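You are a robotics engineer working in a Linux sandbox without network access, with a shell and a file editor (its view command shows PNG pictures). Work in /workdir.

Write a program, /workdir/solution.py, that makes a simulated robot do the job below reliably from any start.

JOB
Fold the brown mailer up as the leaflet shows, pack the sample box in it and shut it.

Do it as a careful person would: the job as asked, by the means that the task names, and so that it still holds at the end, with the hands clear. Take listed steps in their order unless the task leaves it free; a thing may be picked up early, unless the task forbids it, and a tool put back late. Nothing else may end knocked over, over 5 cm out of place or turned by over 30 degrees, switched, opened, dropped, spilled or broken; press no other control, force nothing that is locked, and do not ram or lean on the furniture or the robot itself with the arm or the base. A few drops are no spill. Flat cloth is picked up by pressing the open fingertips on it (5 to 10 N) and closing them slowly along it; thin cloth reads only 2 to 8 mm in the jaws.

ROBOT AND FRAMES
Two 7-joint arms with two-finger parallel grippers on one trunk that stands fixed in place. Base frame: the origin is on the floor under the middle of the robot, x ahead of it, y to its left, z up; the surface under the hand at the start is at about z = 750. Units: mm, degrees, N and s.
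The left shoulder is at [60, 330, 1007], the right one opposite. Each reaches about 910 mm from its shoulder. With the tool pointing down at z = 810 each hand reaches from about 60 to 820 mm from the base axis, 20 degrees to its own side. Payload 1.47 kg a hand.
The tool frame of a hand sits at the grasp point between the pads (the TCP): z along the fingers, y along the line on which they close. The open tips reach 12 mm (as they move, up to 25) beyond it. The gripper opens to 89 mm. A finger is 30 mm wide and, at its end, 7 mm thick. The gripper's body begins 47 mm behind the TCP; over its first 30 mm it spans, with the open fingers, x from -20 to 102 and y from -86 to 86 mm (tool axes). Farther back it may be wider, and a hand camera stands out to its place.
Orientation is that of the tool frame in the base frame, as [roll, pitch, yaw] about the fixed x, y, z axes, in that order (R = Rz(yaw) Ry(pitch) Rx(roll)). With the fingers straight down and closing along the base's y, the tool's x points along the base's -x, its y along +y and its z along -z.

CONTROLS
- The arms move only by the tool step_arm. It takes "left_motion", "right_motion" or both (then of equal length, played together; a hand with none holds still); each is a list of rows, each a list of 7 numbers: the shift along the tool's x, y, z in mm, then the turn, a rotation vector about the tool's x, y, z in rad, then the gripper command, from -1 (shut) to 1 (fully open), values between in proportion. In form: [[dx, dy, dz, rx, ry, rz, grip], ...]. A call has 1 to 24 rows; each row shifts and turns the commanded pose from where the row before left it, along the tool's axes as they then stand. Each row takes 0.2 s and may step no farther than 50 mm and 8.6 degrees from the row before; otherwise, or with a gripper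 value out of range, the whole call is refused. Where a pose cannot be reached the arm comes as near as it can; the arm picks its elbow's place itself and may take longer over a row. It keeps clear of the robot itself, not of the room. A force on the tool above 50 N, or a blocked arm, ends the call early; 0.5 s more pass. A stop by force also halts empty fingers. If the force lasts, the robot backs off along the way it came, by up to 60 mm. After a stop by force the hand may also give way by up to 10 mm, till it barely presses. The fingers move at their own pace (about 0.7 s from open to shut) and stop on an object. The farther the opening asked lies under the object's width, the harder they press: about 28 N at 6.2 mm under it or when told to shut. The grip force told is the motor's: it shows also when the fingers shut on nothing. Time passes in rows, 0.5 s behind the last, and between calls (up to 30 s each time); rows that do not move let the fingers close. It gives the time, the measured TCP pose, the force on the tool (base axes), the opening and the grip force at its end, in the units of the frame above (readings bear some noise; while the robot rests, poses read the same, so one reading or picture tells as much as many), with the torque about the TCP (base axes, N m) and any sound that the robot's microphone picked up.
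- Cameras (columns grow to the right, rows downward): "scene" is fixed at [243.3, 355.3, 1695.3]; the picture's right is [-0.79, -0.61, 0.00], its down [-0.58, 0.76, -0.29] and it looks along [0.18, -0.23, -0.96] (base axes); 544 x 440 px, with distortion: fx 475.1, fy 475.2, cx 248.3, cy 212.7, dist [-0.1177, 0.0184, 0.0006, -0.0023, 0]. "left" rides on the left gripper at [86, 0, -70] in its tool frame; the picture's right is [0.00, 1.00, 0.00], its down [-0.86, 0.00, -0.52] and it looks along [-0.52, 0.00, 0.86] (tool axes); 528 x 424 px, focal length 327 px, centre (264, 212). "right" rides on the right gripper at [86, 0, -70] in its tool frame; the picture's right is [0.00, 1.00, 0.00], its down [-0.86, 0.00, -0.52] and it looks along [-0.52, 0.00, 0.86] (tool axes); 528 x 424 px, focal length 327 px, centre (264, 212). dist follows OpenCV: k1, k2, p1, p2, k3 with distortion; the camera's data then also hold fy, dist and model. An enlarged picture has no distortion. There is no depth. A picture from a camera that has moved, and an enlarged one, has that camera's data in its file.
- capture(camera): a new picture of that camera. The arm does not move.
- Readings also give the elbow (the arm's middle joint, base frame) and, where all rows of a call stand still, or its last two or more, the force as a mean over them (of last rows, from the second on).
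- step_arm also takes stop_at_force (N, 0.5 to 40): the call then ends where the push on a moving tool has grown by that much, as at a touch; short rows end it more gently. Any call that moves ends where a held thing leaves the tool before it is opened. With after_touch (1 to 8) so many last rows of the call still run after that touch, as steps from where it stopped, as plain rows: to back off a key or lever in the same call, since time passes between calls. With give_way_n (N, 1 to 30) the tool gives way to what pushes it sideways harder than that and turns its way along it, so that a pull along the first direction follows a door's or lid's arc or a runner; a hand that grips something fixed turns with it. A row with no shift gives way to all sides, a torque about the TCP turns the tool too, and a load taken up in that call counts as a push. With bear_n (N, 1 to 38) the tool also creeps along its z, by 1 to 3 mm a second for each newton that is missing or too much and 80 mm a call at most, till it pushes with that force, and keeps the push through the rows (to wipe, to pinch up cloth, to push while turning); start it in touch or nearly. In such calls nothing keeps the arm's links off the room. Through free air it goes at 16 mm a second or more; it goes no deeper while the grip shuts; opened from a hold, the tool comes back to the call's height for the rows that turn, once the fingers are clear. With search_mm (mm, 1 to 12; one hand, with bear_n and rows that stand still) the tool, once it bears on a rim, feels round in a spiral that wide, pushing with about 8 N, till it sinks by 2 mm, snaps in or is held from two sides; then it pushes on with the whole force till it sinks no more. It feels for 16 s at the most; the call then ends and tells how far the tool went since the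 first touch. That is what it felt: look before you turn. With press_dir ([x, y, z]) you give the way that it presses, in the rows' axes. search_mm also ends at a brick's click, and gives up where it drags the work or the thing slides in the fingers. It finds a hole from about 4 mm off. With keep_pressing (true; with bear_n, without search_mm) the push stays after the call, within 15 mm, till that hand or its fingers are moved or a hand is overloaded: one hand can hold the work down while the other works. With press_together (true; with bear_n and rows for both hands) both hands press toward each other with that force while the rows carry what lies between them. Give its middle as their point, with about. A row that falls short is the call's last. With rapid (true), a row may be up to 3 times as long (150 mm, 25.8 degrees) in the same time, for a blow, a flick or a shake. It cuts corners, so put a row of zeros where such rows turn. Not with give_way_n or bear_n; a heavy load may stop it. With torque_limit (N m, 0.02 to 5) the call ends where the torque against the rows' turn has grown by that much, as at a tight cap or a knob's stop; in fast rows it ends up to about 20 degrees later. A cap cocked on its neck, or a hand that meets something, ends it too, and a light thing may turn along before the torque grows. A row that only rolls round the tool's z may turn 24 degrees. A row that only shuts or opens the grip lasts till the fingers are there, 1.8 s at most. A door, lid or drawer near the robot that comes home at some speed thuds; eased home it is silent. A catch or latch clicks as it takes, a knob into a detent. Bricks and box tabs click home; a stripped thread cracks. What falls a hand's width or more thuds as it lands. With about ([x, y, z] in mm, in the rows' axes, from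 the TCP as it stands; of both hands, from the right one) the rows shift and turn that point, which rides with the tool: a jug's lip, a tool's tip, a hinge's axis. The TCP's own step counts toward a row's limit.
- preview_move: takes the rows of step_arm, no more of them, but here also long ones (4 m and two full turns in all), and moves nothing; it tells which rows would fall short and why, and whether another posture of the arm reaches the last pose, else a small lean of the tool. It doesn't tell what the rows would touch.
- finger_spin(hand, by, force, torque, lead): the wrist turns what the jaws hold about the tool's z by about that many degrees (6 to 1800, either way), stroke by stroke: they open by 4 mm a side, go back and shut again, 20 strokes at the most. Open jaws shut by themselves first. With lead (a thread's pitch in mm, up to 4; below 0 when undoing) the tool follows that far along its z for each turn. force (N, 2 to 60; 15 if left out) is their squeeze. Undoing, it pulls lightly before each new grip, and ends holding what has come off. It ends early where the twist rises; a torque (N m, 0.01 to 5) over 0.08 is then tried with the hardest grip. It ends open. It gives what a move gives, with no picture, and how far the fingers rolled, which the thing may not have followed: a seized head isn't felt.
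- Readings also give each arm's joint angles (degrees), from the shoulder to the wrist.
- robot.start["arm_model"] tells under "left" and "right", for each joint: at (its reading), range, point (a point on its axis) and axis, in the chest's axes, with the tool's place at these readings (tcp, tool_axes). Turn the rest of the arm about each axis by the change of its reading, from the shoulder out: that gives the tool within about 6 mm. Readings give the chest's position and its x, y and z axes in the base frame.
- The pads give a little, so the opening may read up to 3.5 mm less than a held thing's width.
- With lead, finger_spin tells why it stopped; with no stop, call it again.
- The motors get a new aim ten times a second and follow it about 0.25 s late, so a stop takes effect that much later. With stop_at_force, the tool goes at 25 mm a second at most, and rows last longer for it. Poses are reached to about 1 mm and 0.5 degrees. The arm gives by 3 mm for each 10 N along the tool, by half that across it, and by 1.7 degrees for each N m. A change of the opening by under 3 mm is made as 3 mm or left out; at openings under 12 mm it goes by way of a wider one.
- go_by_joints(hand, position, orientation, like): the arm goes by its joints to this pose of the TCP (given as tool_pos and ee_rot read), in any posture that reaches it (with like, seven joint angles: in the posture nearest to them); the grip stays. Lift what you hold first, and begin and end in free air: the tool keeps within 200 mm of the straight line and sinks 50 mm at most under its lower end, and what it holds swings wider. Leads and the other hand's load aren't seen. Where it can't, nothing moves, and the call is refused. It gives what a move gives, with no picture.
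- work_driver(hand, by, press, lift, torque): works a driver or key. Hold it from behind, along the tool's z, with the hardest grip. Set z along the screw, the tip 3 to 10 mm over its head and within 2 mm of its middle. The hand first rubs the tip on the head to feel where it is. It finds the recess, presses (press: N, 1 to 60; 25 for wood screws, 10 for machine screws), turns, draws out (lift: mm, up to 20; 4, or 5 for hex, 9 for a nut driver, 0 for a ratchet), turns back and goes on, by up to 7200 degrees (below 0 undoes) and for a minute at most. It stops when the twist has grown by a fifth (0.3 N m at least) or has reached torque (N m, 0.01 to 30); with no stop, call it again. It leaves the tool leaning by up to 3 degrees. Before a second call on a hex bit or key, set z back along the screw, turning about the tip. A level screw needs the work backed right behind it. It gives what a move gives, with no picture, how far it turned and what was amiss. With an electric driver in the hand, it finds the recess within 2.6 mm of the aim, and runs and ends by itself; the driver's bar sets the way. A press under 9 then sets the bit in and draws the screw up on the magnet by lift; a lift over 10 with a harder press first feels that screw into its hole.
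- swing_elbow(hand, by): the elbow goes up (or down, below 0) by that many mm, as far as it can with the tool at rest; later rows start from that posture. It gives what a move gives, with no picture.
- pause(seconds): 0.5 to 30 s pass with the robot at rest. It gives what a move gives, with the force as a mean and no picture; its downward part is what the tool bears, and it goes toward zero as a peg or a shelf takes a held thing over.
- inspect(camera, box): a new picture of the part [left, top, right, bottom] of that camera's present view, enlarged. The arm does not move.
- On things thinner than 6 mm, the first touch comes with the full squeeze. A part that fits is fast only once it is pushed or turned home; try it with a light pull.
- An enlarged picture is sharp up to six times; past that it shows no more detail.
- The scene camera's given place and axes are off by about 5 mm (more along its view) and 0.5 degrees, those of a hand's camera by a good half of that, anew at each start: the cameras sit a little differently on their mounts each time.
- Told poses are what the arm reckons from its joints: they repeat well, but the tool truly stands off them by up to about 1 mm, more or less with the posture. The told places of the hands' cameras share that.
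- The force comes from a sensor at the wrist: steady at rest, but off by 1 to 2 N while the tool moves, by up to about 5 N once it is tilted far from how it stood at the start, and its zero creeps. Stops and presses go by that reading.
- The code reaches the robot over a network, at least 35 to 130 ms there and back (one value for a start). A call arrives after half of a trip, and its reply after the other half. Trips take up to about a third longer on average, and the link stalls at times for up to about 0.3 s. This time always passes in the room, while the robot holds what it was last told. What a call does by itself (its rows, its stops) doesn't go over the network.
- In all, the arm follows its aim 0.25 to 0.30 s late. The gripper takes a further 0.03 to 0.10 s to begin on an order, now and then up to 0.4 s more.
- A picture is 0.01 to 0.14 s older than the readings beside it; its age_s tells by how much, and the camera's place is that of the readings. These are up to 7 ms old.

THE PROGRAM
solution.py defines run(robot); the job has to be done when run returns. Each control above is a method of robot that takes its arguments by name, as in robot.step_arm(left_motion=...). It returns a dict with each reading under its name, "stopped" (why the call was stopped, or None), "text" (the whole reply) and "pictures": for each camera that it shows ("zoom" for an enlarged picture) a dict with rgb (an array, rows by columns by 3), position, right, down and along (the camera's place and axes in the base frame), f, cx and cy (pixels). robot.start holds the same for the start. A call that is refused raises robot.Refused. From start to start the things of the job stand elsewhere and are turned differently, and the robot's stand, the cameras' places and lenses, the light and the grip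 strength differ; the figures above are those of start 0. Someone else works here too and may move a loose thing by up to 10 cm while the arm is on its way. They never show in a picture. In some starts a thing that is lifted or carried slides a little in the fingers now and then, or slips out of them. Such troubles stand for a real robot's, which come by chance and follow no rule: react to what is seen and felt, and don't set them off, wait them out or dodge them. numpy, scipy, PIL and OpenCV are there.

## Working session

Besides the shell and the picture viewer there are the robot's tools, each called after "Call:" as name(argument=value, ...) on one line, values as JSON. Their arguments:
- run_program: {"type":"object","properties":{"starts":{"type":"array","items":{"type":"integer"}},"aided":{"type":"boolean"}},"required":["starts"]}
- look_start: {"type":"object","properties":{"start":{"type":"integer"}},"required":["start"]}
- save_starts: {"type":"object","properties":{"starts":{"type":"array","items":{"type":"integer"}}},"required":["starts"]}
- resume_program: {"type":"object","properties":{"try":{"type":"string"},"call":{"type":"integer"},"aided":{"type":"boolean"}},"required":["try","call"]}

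Start 0 reads:
time_s: 0.0
left_tool_pos: [406.0, 495.8, 1042.4]
left_ee_rot: [180.0, 0.0, 180.0]
left_wrist_force: [0.0, 0.0, 0.0]
left_ft_torque: [0.0, 0.0, 0.0]
left_width: 88.7
left_gripper_force: 0.0
left_joint angles: [-77.9, -26.8, 42.6, 122.6, 18.1, 78.4, 137.8]
left_elbow: [74.0, 227.0, 1286.0]
right_tool_pos: [388.8, 44.6, 1073.5]
right_ee_rot: [180.0, 0.0, 180.0]
right_wrist_force: [0.0, 0.0, 0.0]
right_ft_torque: [0.0, 0.0, 0.0]
right_width: 88.7
right_gripper_force: 0.2
right_joint angles: [44.6, 3.9, 4.3, 94.8, -0.3, 81.3, -131.1]
right_elbow: [108.9, -276.1, 1296.1]
chest position: [0.1, 0.0, 1007.0]
chest axes: [[1.0, 0.0, 0.0], [0.0, 1.0, 0.0], [0.0, 0.0, 1.0]]
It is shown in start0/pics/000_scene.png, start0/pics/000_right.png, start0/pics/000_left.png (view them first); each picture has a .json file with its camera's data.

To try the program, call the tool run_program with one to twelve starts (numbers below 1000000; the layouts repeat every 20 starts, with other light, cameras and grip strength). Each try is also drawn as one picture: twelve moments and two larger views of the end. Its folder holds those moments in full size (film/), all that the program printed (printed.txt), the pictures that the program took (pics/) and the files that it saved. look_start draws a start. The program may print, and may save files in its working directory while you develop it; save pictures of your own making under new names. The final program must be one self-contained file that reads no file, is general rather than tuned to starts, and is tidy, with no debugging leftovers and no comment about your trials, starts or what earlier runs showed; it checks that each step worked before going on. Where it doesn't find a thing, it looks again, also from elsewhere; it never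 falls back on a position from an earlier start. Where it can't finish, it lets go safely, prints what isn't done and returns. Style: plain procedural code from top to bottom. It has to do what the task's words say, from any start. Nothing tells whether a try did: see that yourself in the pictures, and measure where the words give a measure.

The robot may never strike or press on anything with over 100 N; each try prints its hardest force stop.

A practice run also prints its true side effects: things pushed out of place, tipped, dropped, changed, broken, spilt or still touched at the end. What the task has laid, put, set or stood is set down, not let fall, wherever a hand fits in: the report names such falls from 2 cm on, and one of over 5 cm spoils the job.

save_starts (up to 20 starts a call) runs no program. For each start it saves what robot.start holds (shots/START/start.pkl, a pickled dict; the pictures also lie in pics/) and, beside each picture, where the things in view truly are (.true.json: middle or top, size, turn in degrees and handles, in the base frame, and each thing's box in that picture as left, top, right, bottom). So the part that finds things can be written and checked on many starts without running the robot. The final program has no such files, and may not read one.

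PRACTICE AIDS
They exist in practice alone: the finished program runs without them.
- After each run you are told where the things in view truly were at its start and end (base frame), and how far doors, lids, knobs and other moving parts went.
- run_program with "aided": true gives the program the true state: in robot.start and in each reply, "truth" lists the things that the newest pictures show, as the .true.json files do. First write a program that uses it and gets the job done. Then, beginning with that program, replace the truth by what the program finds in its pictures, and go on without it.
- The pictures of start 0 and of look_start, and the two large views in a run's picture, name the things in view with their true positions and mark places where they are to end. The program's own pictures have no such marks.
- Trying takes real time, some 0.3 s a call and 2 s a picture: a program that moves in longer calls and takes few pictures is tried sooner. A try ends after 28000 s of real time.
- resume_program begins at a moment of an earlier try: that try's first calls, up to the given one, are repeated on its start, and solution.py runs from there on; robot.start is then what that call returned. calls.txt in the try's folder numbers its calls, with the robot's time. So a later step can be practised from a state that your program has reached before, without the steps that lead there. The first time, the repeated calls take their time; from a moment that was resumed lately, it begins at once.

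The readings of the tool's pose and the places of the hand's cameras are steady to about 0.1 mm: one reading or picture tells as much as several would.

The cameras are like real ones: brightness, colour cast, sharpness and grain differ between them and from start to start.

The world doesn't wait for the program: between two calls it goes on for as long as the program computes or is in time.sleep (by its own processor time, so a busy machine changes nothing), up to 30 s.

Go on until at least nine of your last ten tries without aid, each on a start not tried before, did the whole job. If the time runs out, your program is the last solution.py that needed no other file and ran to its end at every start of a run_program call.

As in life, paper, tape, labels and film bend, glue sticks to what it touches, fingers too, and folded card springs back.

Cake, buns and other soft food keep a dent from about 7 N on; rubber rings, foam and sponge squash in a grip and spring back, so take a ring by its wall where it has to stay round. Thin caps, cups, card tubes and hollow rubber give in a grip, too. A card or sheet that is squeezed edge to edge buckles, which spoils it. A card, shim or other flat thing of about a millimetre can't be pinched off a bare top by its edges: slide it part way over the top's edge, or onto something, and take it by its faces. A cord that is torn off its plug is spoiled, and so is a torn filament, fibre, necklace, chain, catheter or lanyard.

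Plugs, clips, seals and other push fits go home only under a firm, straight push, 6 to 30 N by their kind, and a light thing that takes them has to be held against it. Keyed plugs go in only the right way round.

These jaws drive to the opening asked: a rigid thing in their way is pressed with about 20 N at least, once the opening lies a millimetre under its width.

```bash
cd /workdir; ls -laR . | head -60; cat start0/pics/*.json; nproc; free -g; python3 -c "import cv2, scipy, numpy; print(cv2.__version__, scipy.__version__, numpy.__version__)"
```

```text
.:
total 16
drwxr-xr-x  4 agent agent 4096 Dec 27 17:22 .
drwxr-xr-x 22 root  root  4096 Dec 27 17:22 ..
drwxr-xr-x  2 agent agent 4096 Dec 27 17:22 pics
drwxr-xr-x  3 agent agent 4096 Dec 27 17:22 start0

./pics:
total 8
drwxr-xr-x 2 agent agent 4096 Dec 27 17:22 .
drwxr-xr-x 4 agent agent 4096 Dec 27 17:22 ..

./start0:
total 12
drwxr-xr-x 3 agent agent 4096 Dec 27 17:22 .
drwxr-xr-x 4 agent agent 4096 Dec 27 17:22 ..
drwxr-xr-x 2 agent agent 4096 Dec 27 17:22 pics

./start0/pics:
total 896
drwxr-xr-x 2 agent agent   4096 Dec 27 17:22 .
drwxr-xr-x 3 agent agent   4096 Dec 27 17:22 ..
-rw-r--r-- 1 agent agent    194 Jan  1  1970 000_left.json
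-rw-r--r-- 1 agent agent 277999 Jan  1  1970 000_left.png
-rw-r--r-- 1 agent agent    190 Jan  1  1970 000_right.json
-rw-r--r-- 1 agent agent 270237 Jan  1  1970 000_right.png
-rw-r--r-- 1 agent agent    274 Jan  1  1970 000_scene.json
-rw-r--r-- 1 agent agent 347116 Jan  1  1970 000_scene.png
{"position": [319.9, 496.4, 1113.0], "right": [-0.0001, 1.0, 0.0005], "down": [0.8568, -0.0002, 0.5157], "along": [0.5157, 0.0004, -0.8568], "f": 326.6, "cx": 264.0, "cy": 212.0, "age_s": 0.041}{"position": [302.1, 43.9, 1144.5], "right": [0.0004, 1.0, -0.0006], "down": [0.8567, 0.0, 0.5159], "along": [0.5159, -0.0008, -0.8567], "f": 326.6, "cx": 264.0, "cy": 212.0, "age_s": 0.024}{"position": [243.3, 355.3, 1695.3], "right": [-0.7915, -0.6112, 0.0], "down": [-0.5841, 0.7564, -0.2945], "along": [0.18, -0.2331, -0.9557], "f": 475.1, "cx": 248.3, "cy": 212.7, "fy": 475.2, "dist": [-0.1177, 0.0184, 0.0006, -0.0023, 0], "model": "radial", "age_s": 0.054}2
               total        used        free      shared  buff/cache   available
Mem:               3           0           3           0           0           3
Swap:              0           0           0
4.12.0 1.16.1 2.3.5
```

View /workdir/start0/pics/000_scene.png

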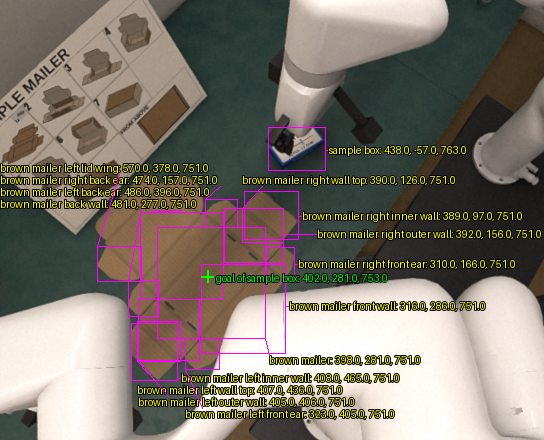

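View /workdir/start0/pics/000_right.png

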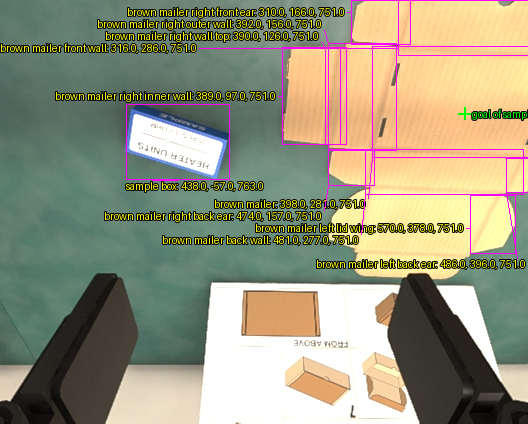

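View /workdir/start0/pics/000_left.png

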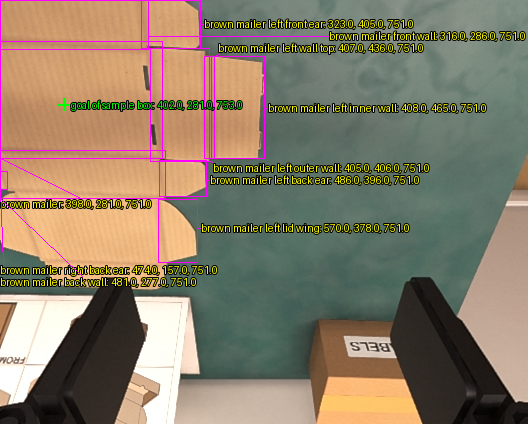

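Call:
save_starts(starts=[0,1,2,3,4,5,6,7,8,9,10,11,12,13,14,15,16,17,18,19])

```text
shots/0: start.pkl, pics/000_scene.true.json, pics/000_right.true.json, pics/000_left.true.json
shots/1: start.pkl, pics/000_scene.true.json, pics/000_right.true.json, pics/000_left.true.json
shots/2: start.pkl, pics/000_scene.true.json, pics/000_right.true.json, pics/000_left.true.json
shots/3: start.pkl, pics/000_scene.true.json, pics/000_right.true.json, pics/000_left.true.json
shots/4: start.pkl, pics/000_scene.true.json, pics/000_right.true.json, pics/000_left.true.json
shots/5: start.pkl, pics/000_scene.true.json, pics/000_right.true.json, pics/000_left.true.json
shots/6: start.pkl, pics/000_scene.true.json, pics/000_right.true.json, pics/000_left.true.json
shots/7: start.pkl, pics/000_scene.true.json, pics/000_right.true.json, pics/000_left.true.json
shots/8: start.pkl, pics/000_scene.true.json, pics/000_right.true.json, pics/000_left.true.json
shots/9: start.pkl, pics/000_scene.true.json, pics/000_right.true.json, pics/000_left.true.json
shots/10: start.pkl, pics/000_scene.true.json, pics/000_right.true.json, pics/000_left.true.json
shots/11: start.pkl, pics/000_scene.true.json, pics/000_right.true.json, pics/000_left.true.json
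shots/12: start.pkl, pics/000_scene.true.json, pics/000_right.true.json, pics/000_left.true.json
shots/13: start.pkl, pics/000_scene.true.json, pics/000_right.true.json, pics/000_left.true.json
shots/14: start.pkl, pics/000_scene.true.json, pics/000_right.true.json, pics/000_left.true.json
shots/15: start.pkl, pics/000_scene.true.json, pics/000_right.true.json, pics/000_left.true.json
shots/16: start.pkl, pics/000_scene.true.json, pics/000_right.true.json, pics/000_left.true.json
shots/17: start.pkl, pics/000_scene.true.json, pics/000_right.true.json, pics/000_left.true.json
shots/18: start.pkl, pics/000_scene.true.json, pics/000_right.true.json, pics/000_left.true.json
shots/19: start.pkl, pics/000_scene.true.json, pics/000_right.true.json, pics/000_left.true.json
```

```bash
cd /workdir; ls shots/0/pics; python3 -c "
import json
d=json.load(open('shots/0/pics/000_scene.true.json'))
print(type(d))
for t in d: print(t if not isinstance(d,dict) else (t,d[t]))
import pickle
s=pickle.load(open('shots/0/start.pkl','rb'))
for k,v in s.items():
    if k!='pictures': print(k,v)
print({k:list(v.keys()) for k,v in s['pictures'].items()})
"
python3 -c "
import cv2,numpy as np
ims=[cv2.imread(f'shots/{i}/pics/000_scene.png') for i in range(20)]
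print([im.shape for im in ims])
ims=[cv2.resize(im,(544,440)) for im in ims]
for k in range(2):
    a=ims[k*10:(k+1)*10]+[np.zeros_like(ims[0])]*2
    cv2.imwrite(f'pics/m{k}.png',np.vstack([np.hstack(a[r*4:(r+1)*4]) for r in range(3)]))
cv2.imwrite('pics/s0.png',cv2.resize(ims[0],None,fx=2.5,fy=2.5,interpolation=cv2.INTER_CUBIC))
"
```

```text
000_left.json
000_left.png
000_left.true.json
000_right.json
000_right.png
000_right.true.json
000_scene.json
000_scene.png
000_scene.true.json
<class 'dict'>
('time_s', 0.0)
('things', [{'name': 'brown mailer', 'centre': [398.0, 281.0, 751.0], 'size': [196.0, 113.0, 3.0], 'yaw': -93.0, 'tilt': 0, 'foot_top_z': [750.0, 753.0], 'box': [157, 227, 265, 338]}, {'name': 'sample box', 'centre': [438.0, -57.0, 763.0], 'size': [110.0, 52.0, 26.0], 'yaw': -109.0, 'tilt': 0, 'foot_top_z': [750.0, 776.0], 'box': [268, 127, 325, 170]}, {'name': 'brown mailer inside', 'top': [402.0, 281.0, 753.0], 'size': [152.0, 86.0], 'yaw': -93.0}, {'name': 'brown mailer left inner wall', 'centre': [408.0, 465.0, 751.0], 'handles': [[409.0, 483.0, 751.0]], 'moves': 'turns', 'axis': [1.0, -0.05, 0.0], 'pivot': [407.0, 439.0, 751.0], 'now': 0.0, 'shut_open': [90.0, 0.0], 'box': [131, 323, 177, 380]}, {'name': 'brown mailer left wall top', 'centre': [407.0, 436.0, 751.0], 'moves': 'turns', 'axis': [1.0, -0.05, 0.0], 'pivot': [406.0, 432.0, 751.0], 'now': 0.0, 'shut_open': [90.0, 0.0], 'box': [137, 321, 180, 361]}, {'name': 'brown mailer left outer wall', 'centre': [405.0, 406.0, 751.0], 'moves': 'turns', 'axis': [1.0, -0.05, 0.0], 'pivot': [404.0, 379.0, 751.0], 'now': -0.0, 'shut_open': [90.0, 0.0], 'box': [138, 299, 199, 360]}, {'name': 'brown mailer left front ear', 'centre': [323.0, 405.0, 751.0], 'handles': [[328.0, 424.0, 751.0]], 'moves': 'turns', 'axis':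 [1.0, -0.05, 0.0], 'pivot': [320.0, 380.0, 751.0], 'now': -0.0, 'shut_open': [90.0, 0.0], 'box': [185, 338, 219, 369]}, {'name': 'brown mailer left back ear', 'centre': [486.0, 396.0, 751.0], 'handles': [[483.0, 416.0, 751.0]], 'moves': 'turns', 'axis': [1.0, -0.05, 0.0], 'pivot': [487.0, 371.0, 751.0], 'now': 0.0, 'shut_open': [90.0, 0.0], 'box': [128, 281, 158, 316]}, {'name': 'brown mailer right inner wall', 'centre': [389.0, 97.0, 751.0], 'handles': [[388.0, 79.0, 751.0]], 'moves': 'turns', 'axis': [-1.0, 0.05, 0.0], 'pivot': [390.0, 123.0, 751.0], 'now': 0.0, 'shut_open': [90.0, 0.0], 'box': [244, 191, 298, 239]}, {'name': 'brown mailer right wall top', 'centre': [390.0, 126.0, 751.0], 'moves': 'turns', 'axis': [-1.0, 0.05, 0.0], 'pivot': [390.0, 130.0, 751.0], 'now': 0.0, 'shut_open': [90.0, 0.0], 'box': [242, 208, 283, 242]}, {'name': 'brown mailer right outer wall', 'centre': [392.0, 156.0, 751.0], 'moves': 'turns', 'axis': [-1.0, 0.05, 0.0], 'pivot': [393.0, 183.0, 751.0], 'now': -0.0, 'shut_open': [90.0, 0.0], 'box': [224, 208, 283, 262]}, {'name': 'brown mailer right back ear', 'centre': [474.0, 157.0, 751.0], 'handles': [[469.0, 138.0, 751.0]], 'moves': 'turns', 'axis': [-1.0, 0.05, 0.0], 'pivot': [477.0, 182.0, 751.0], 'now': 0.0, 'shut_open': [90.0, 0.0], 'box': [205, 199, 237, 227]}, {'name': 'brown mailer right front ear', 'centre': [310.0, 166.0, 751.0], 'handles': [[313.0, 146.0, 751.0]], 'moves': 'turns', 'axis': [-1.0, 0.05, 0.0], 'pivot': [310.0, 191.0, 751.0], 'now': -0.0, 'shut_open': [90.0, 0.0], 'box': [266, 247, 294, 280]}, {'name': 'brown mailer left lid wing', 'centre': [570.0, 378.0, 751.0], 'handles': [[583.0, 394.0, 751.0]], 'moves': 'turns', 'axis': [1.0, -0.05, 0.0], 'pivot': [566.0, 359.0, 751.0], 'now': 0.0, 'shut_open': [90.0, 0.0], 'box':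 [97, 246, 141, 281]}, {'name': 'brown mailer front wall', 'centre': [316.0, 286.0, 751.0], 'moves': 'turns', 'axis': [0.05, 1.0, 0.0], 'pivot': [342.0, 284.0, 751.0], 'now': 0.0, 'shut_open': [90.0, 0.0], 'box': [201, 264, 285, 353]}, {'name': 'brown mailer back wall', 'centre': [481.0, 277.0, 751.0], 'moves': 'turns', 'axis': [-0.05, -1.0, 0.0], 'pivot': [455.0, 278.0, 751.0], 'now': -0.0, 'shut_open': [90.0, 0.0], 'box': [140, 212, 223, 299]}])
stopped None
text time_s: 0.0
left_tool_pos: [406.0, 495.8, 1042.4]
left_ee_rot: [180.0, 0.0, 180.0]
left_wrist_force: [0.0, 0.0, 0.0]
left_ft_torque: [0.0, 0.0, 0.0]
left_width: 88.7
left_gripper_force: 0.0
left_joint angles: [-77.9, -26.8, 42.6, 122.6, 18.1, 78.4, 137.8]
left_elbow: [74.0, 227.0, 1286.0]
right_tool_pos: [388.8, 44.6, 1073.5]
right_ee_rot: [180.0, 0.0, 180.0]
right_wrist_force: [0.0, 0.0, 0.0]
right_ft_torque: [0.0, 0.0, 0.0]
right_width: 88.7
right_gripper_force: 0.2
right_joint angles: [44.6, 3.9, 4.3, 94.8, -0.3, 81.3, -131.1]
right_elbow: [108.9, -276.1, 1296.1]
chest position: [0.1, 0.0, 1007.0]
chest axes: [[1.0, 0.0, 0.0], [0.0, 1.0, 0.0], [0.0, 0.0, 1.0]]
time_s 0.0
left_tool_pos [406.0, 495.8, 1042.4]
left_ee_rot [180.0, 0.0, 180.0]
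left_wrist_force [0.0, 0.0, 0.0]
left_ft_torque [0.0, 0.0, 0.0]
left_width 88.7
left_gripper_force 0.0
left_joint angles [-77.9, -26.8, 42.6, 122.6, 18.1, 78.4, 137.8]
left_elbow [74.0, 227.0, 1286.0]
right_tool_pos [388.8, 44.6, 1073.5]
right_ee_rot [180.0, 0.0, 180.0]
right_wrist_force [0.0, 0.0, 0.0]
right_ft_torque [0.0, 0.0, 0.0]
right_width 88.7
right_gripper_force 0.2
right_joint angles [44.6, 3.9, 4.3, 94.8, -0.3, 81.3, -131.1]
right_elbow [108.9, -276.1, 1296.1]
chest position [0.1, 0.0, 1007.0]
chest axes [[1.0, 0.0, 0.0], [0.0, 1.0, 0.0], [0.0, 0.0, 1.0]]
arm_model {'left': {'at': [-77.86, -26.82, 42.61, 122.59, 18.15, 78.4, 137.77], 'range': [[-175.0, 175.0], [-116.0, 118.0], [-175.0, 175.0], [-3.0, 181.0], [-175.0, 175.0], [-95.0, 178.0], [-175.0, 175.0]], 'point': [[60.0, 330.0, 0.0], [60.0, 330.0, 0.0], [32.2, 200.8, 261.5], [74.2, 227.0, 278.9], [349.8, 444.6, 282.2], [349.8, 444.6, 282.2], [406.0, 495.8, 185.3]], 'axis': [[0.0, 0.0, -1.0], [-0.9776, 0.2103, 0.0], [0.0949, 0.4411, -0.8925], [-0.5924, 0.7455, 0.3054], [-0.7252, -0.6586, 0.2009], [-0.6723, 0.7403, 0.0003], [0.0001, -0.0003, 1.0]], 'slides': [False, False, False, False, False, False, False], 'tcp': [406.0, 495.8, 35.5], 'tool_axes': [[-1.0, -0.0002, 0.0001], [-0.0002, 1.0, 0.0003], [-0.0001, 0.0003, -1.0]]}, 'right': {'at': [44.62, 3.91, 4.28, 94.82, -0.3, 81.31, -131.05], 'range': [[-175.0, 175.0], [-116.0, 118.0], [-175.0, 175.0], [-3.0, 181.0], [-175.0, 175.0], [-95.0, 178.0], [-175.0, 175.0]], 'point': [[60.0, -330.0, 0.0], [60.0, -330.0, 0.0], [74.2, -316.0, 292.3], [108.7, -276.5, 288.7], [339.1, -12.6, 313.4], [339.1, -12.6, 313.4], [389.0, 44.6, 216.4]], 'axis': [[0.0, 0.0, 1.0], [-0.7024, 0.7117, 0.0], [0.0486, 0.0479, 0.9977], [-0.7534, 0.6575, 0.0051], [0.6493, 0.7452, -0.1516], [-0.754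, 0.6569, -0.0001], [-0.0003, -0.0004, -1.0]], 'slides': [False, False, False, False, False, False, False], 'tcp': [388.9, 44.6, 66.6], 'tool_axes': [[-1.0, 0.0002, 0.0003], [0.0002, 1.0, -0.0004], [-0.0003, -0.0004, -1.0]]}}
{'scene': ['position', 'right', 'down', 'along', 'f', 'cx', 'cy', 'fy', 'dist', 'model', 'age_s', 'rgb'], 'right': ['position', 'right', 'down', 'along', 'f', 'cx', 'cy', 'age_s', 'rgb'], 'left': ['position', 'right', 'down', 'along', 'f', 'cx', 'cy', 'age_s', 'rgb']}
[(440, 544, 3), (440, 544, 3), (440, 544, 3), (440, 544, 3), (440, 544, 3), (440, 544, 3), (440, 544, 3), (440, 544, 3), (440, 544, 3), (440, 544, 3), (440, 544, 3), (440, 544, 3), (440, 544, 3), (440, 544, 3), (440, 544, 3), (440, 544, 3), (440, 544, 3), (440, 544, 3), (440, 544, 3), (440, 544, 3)]
```

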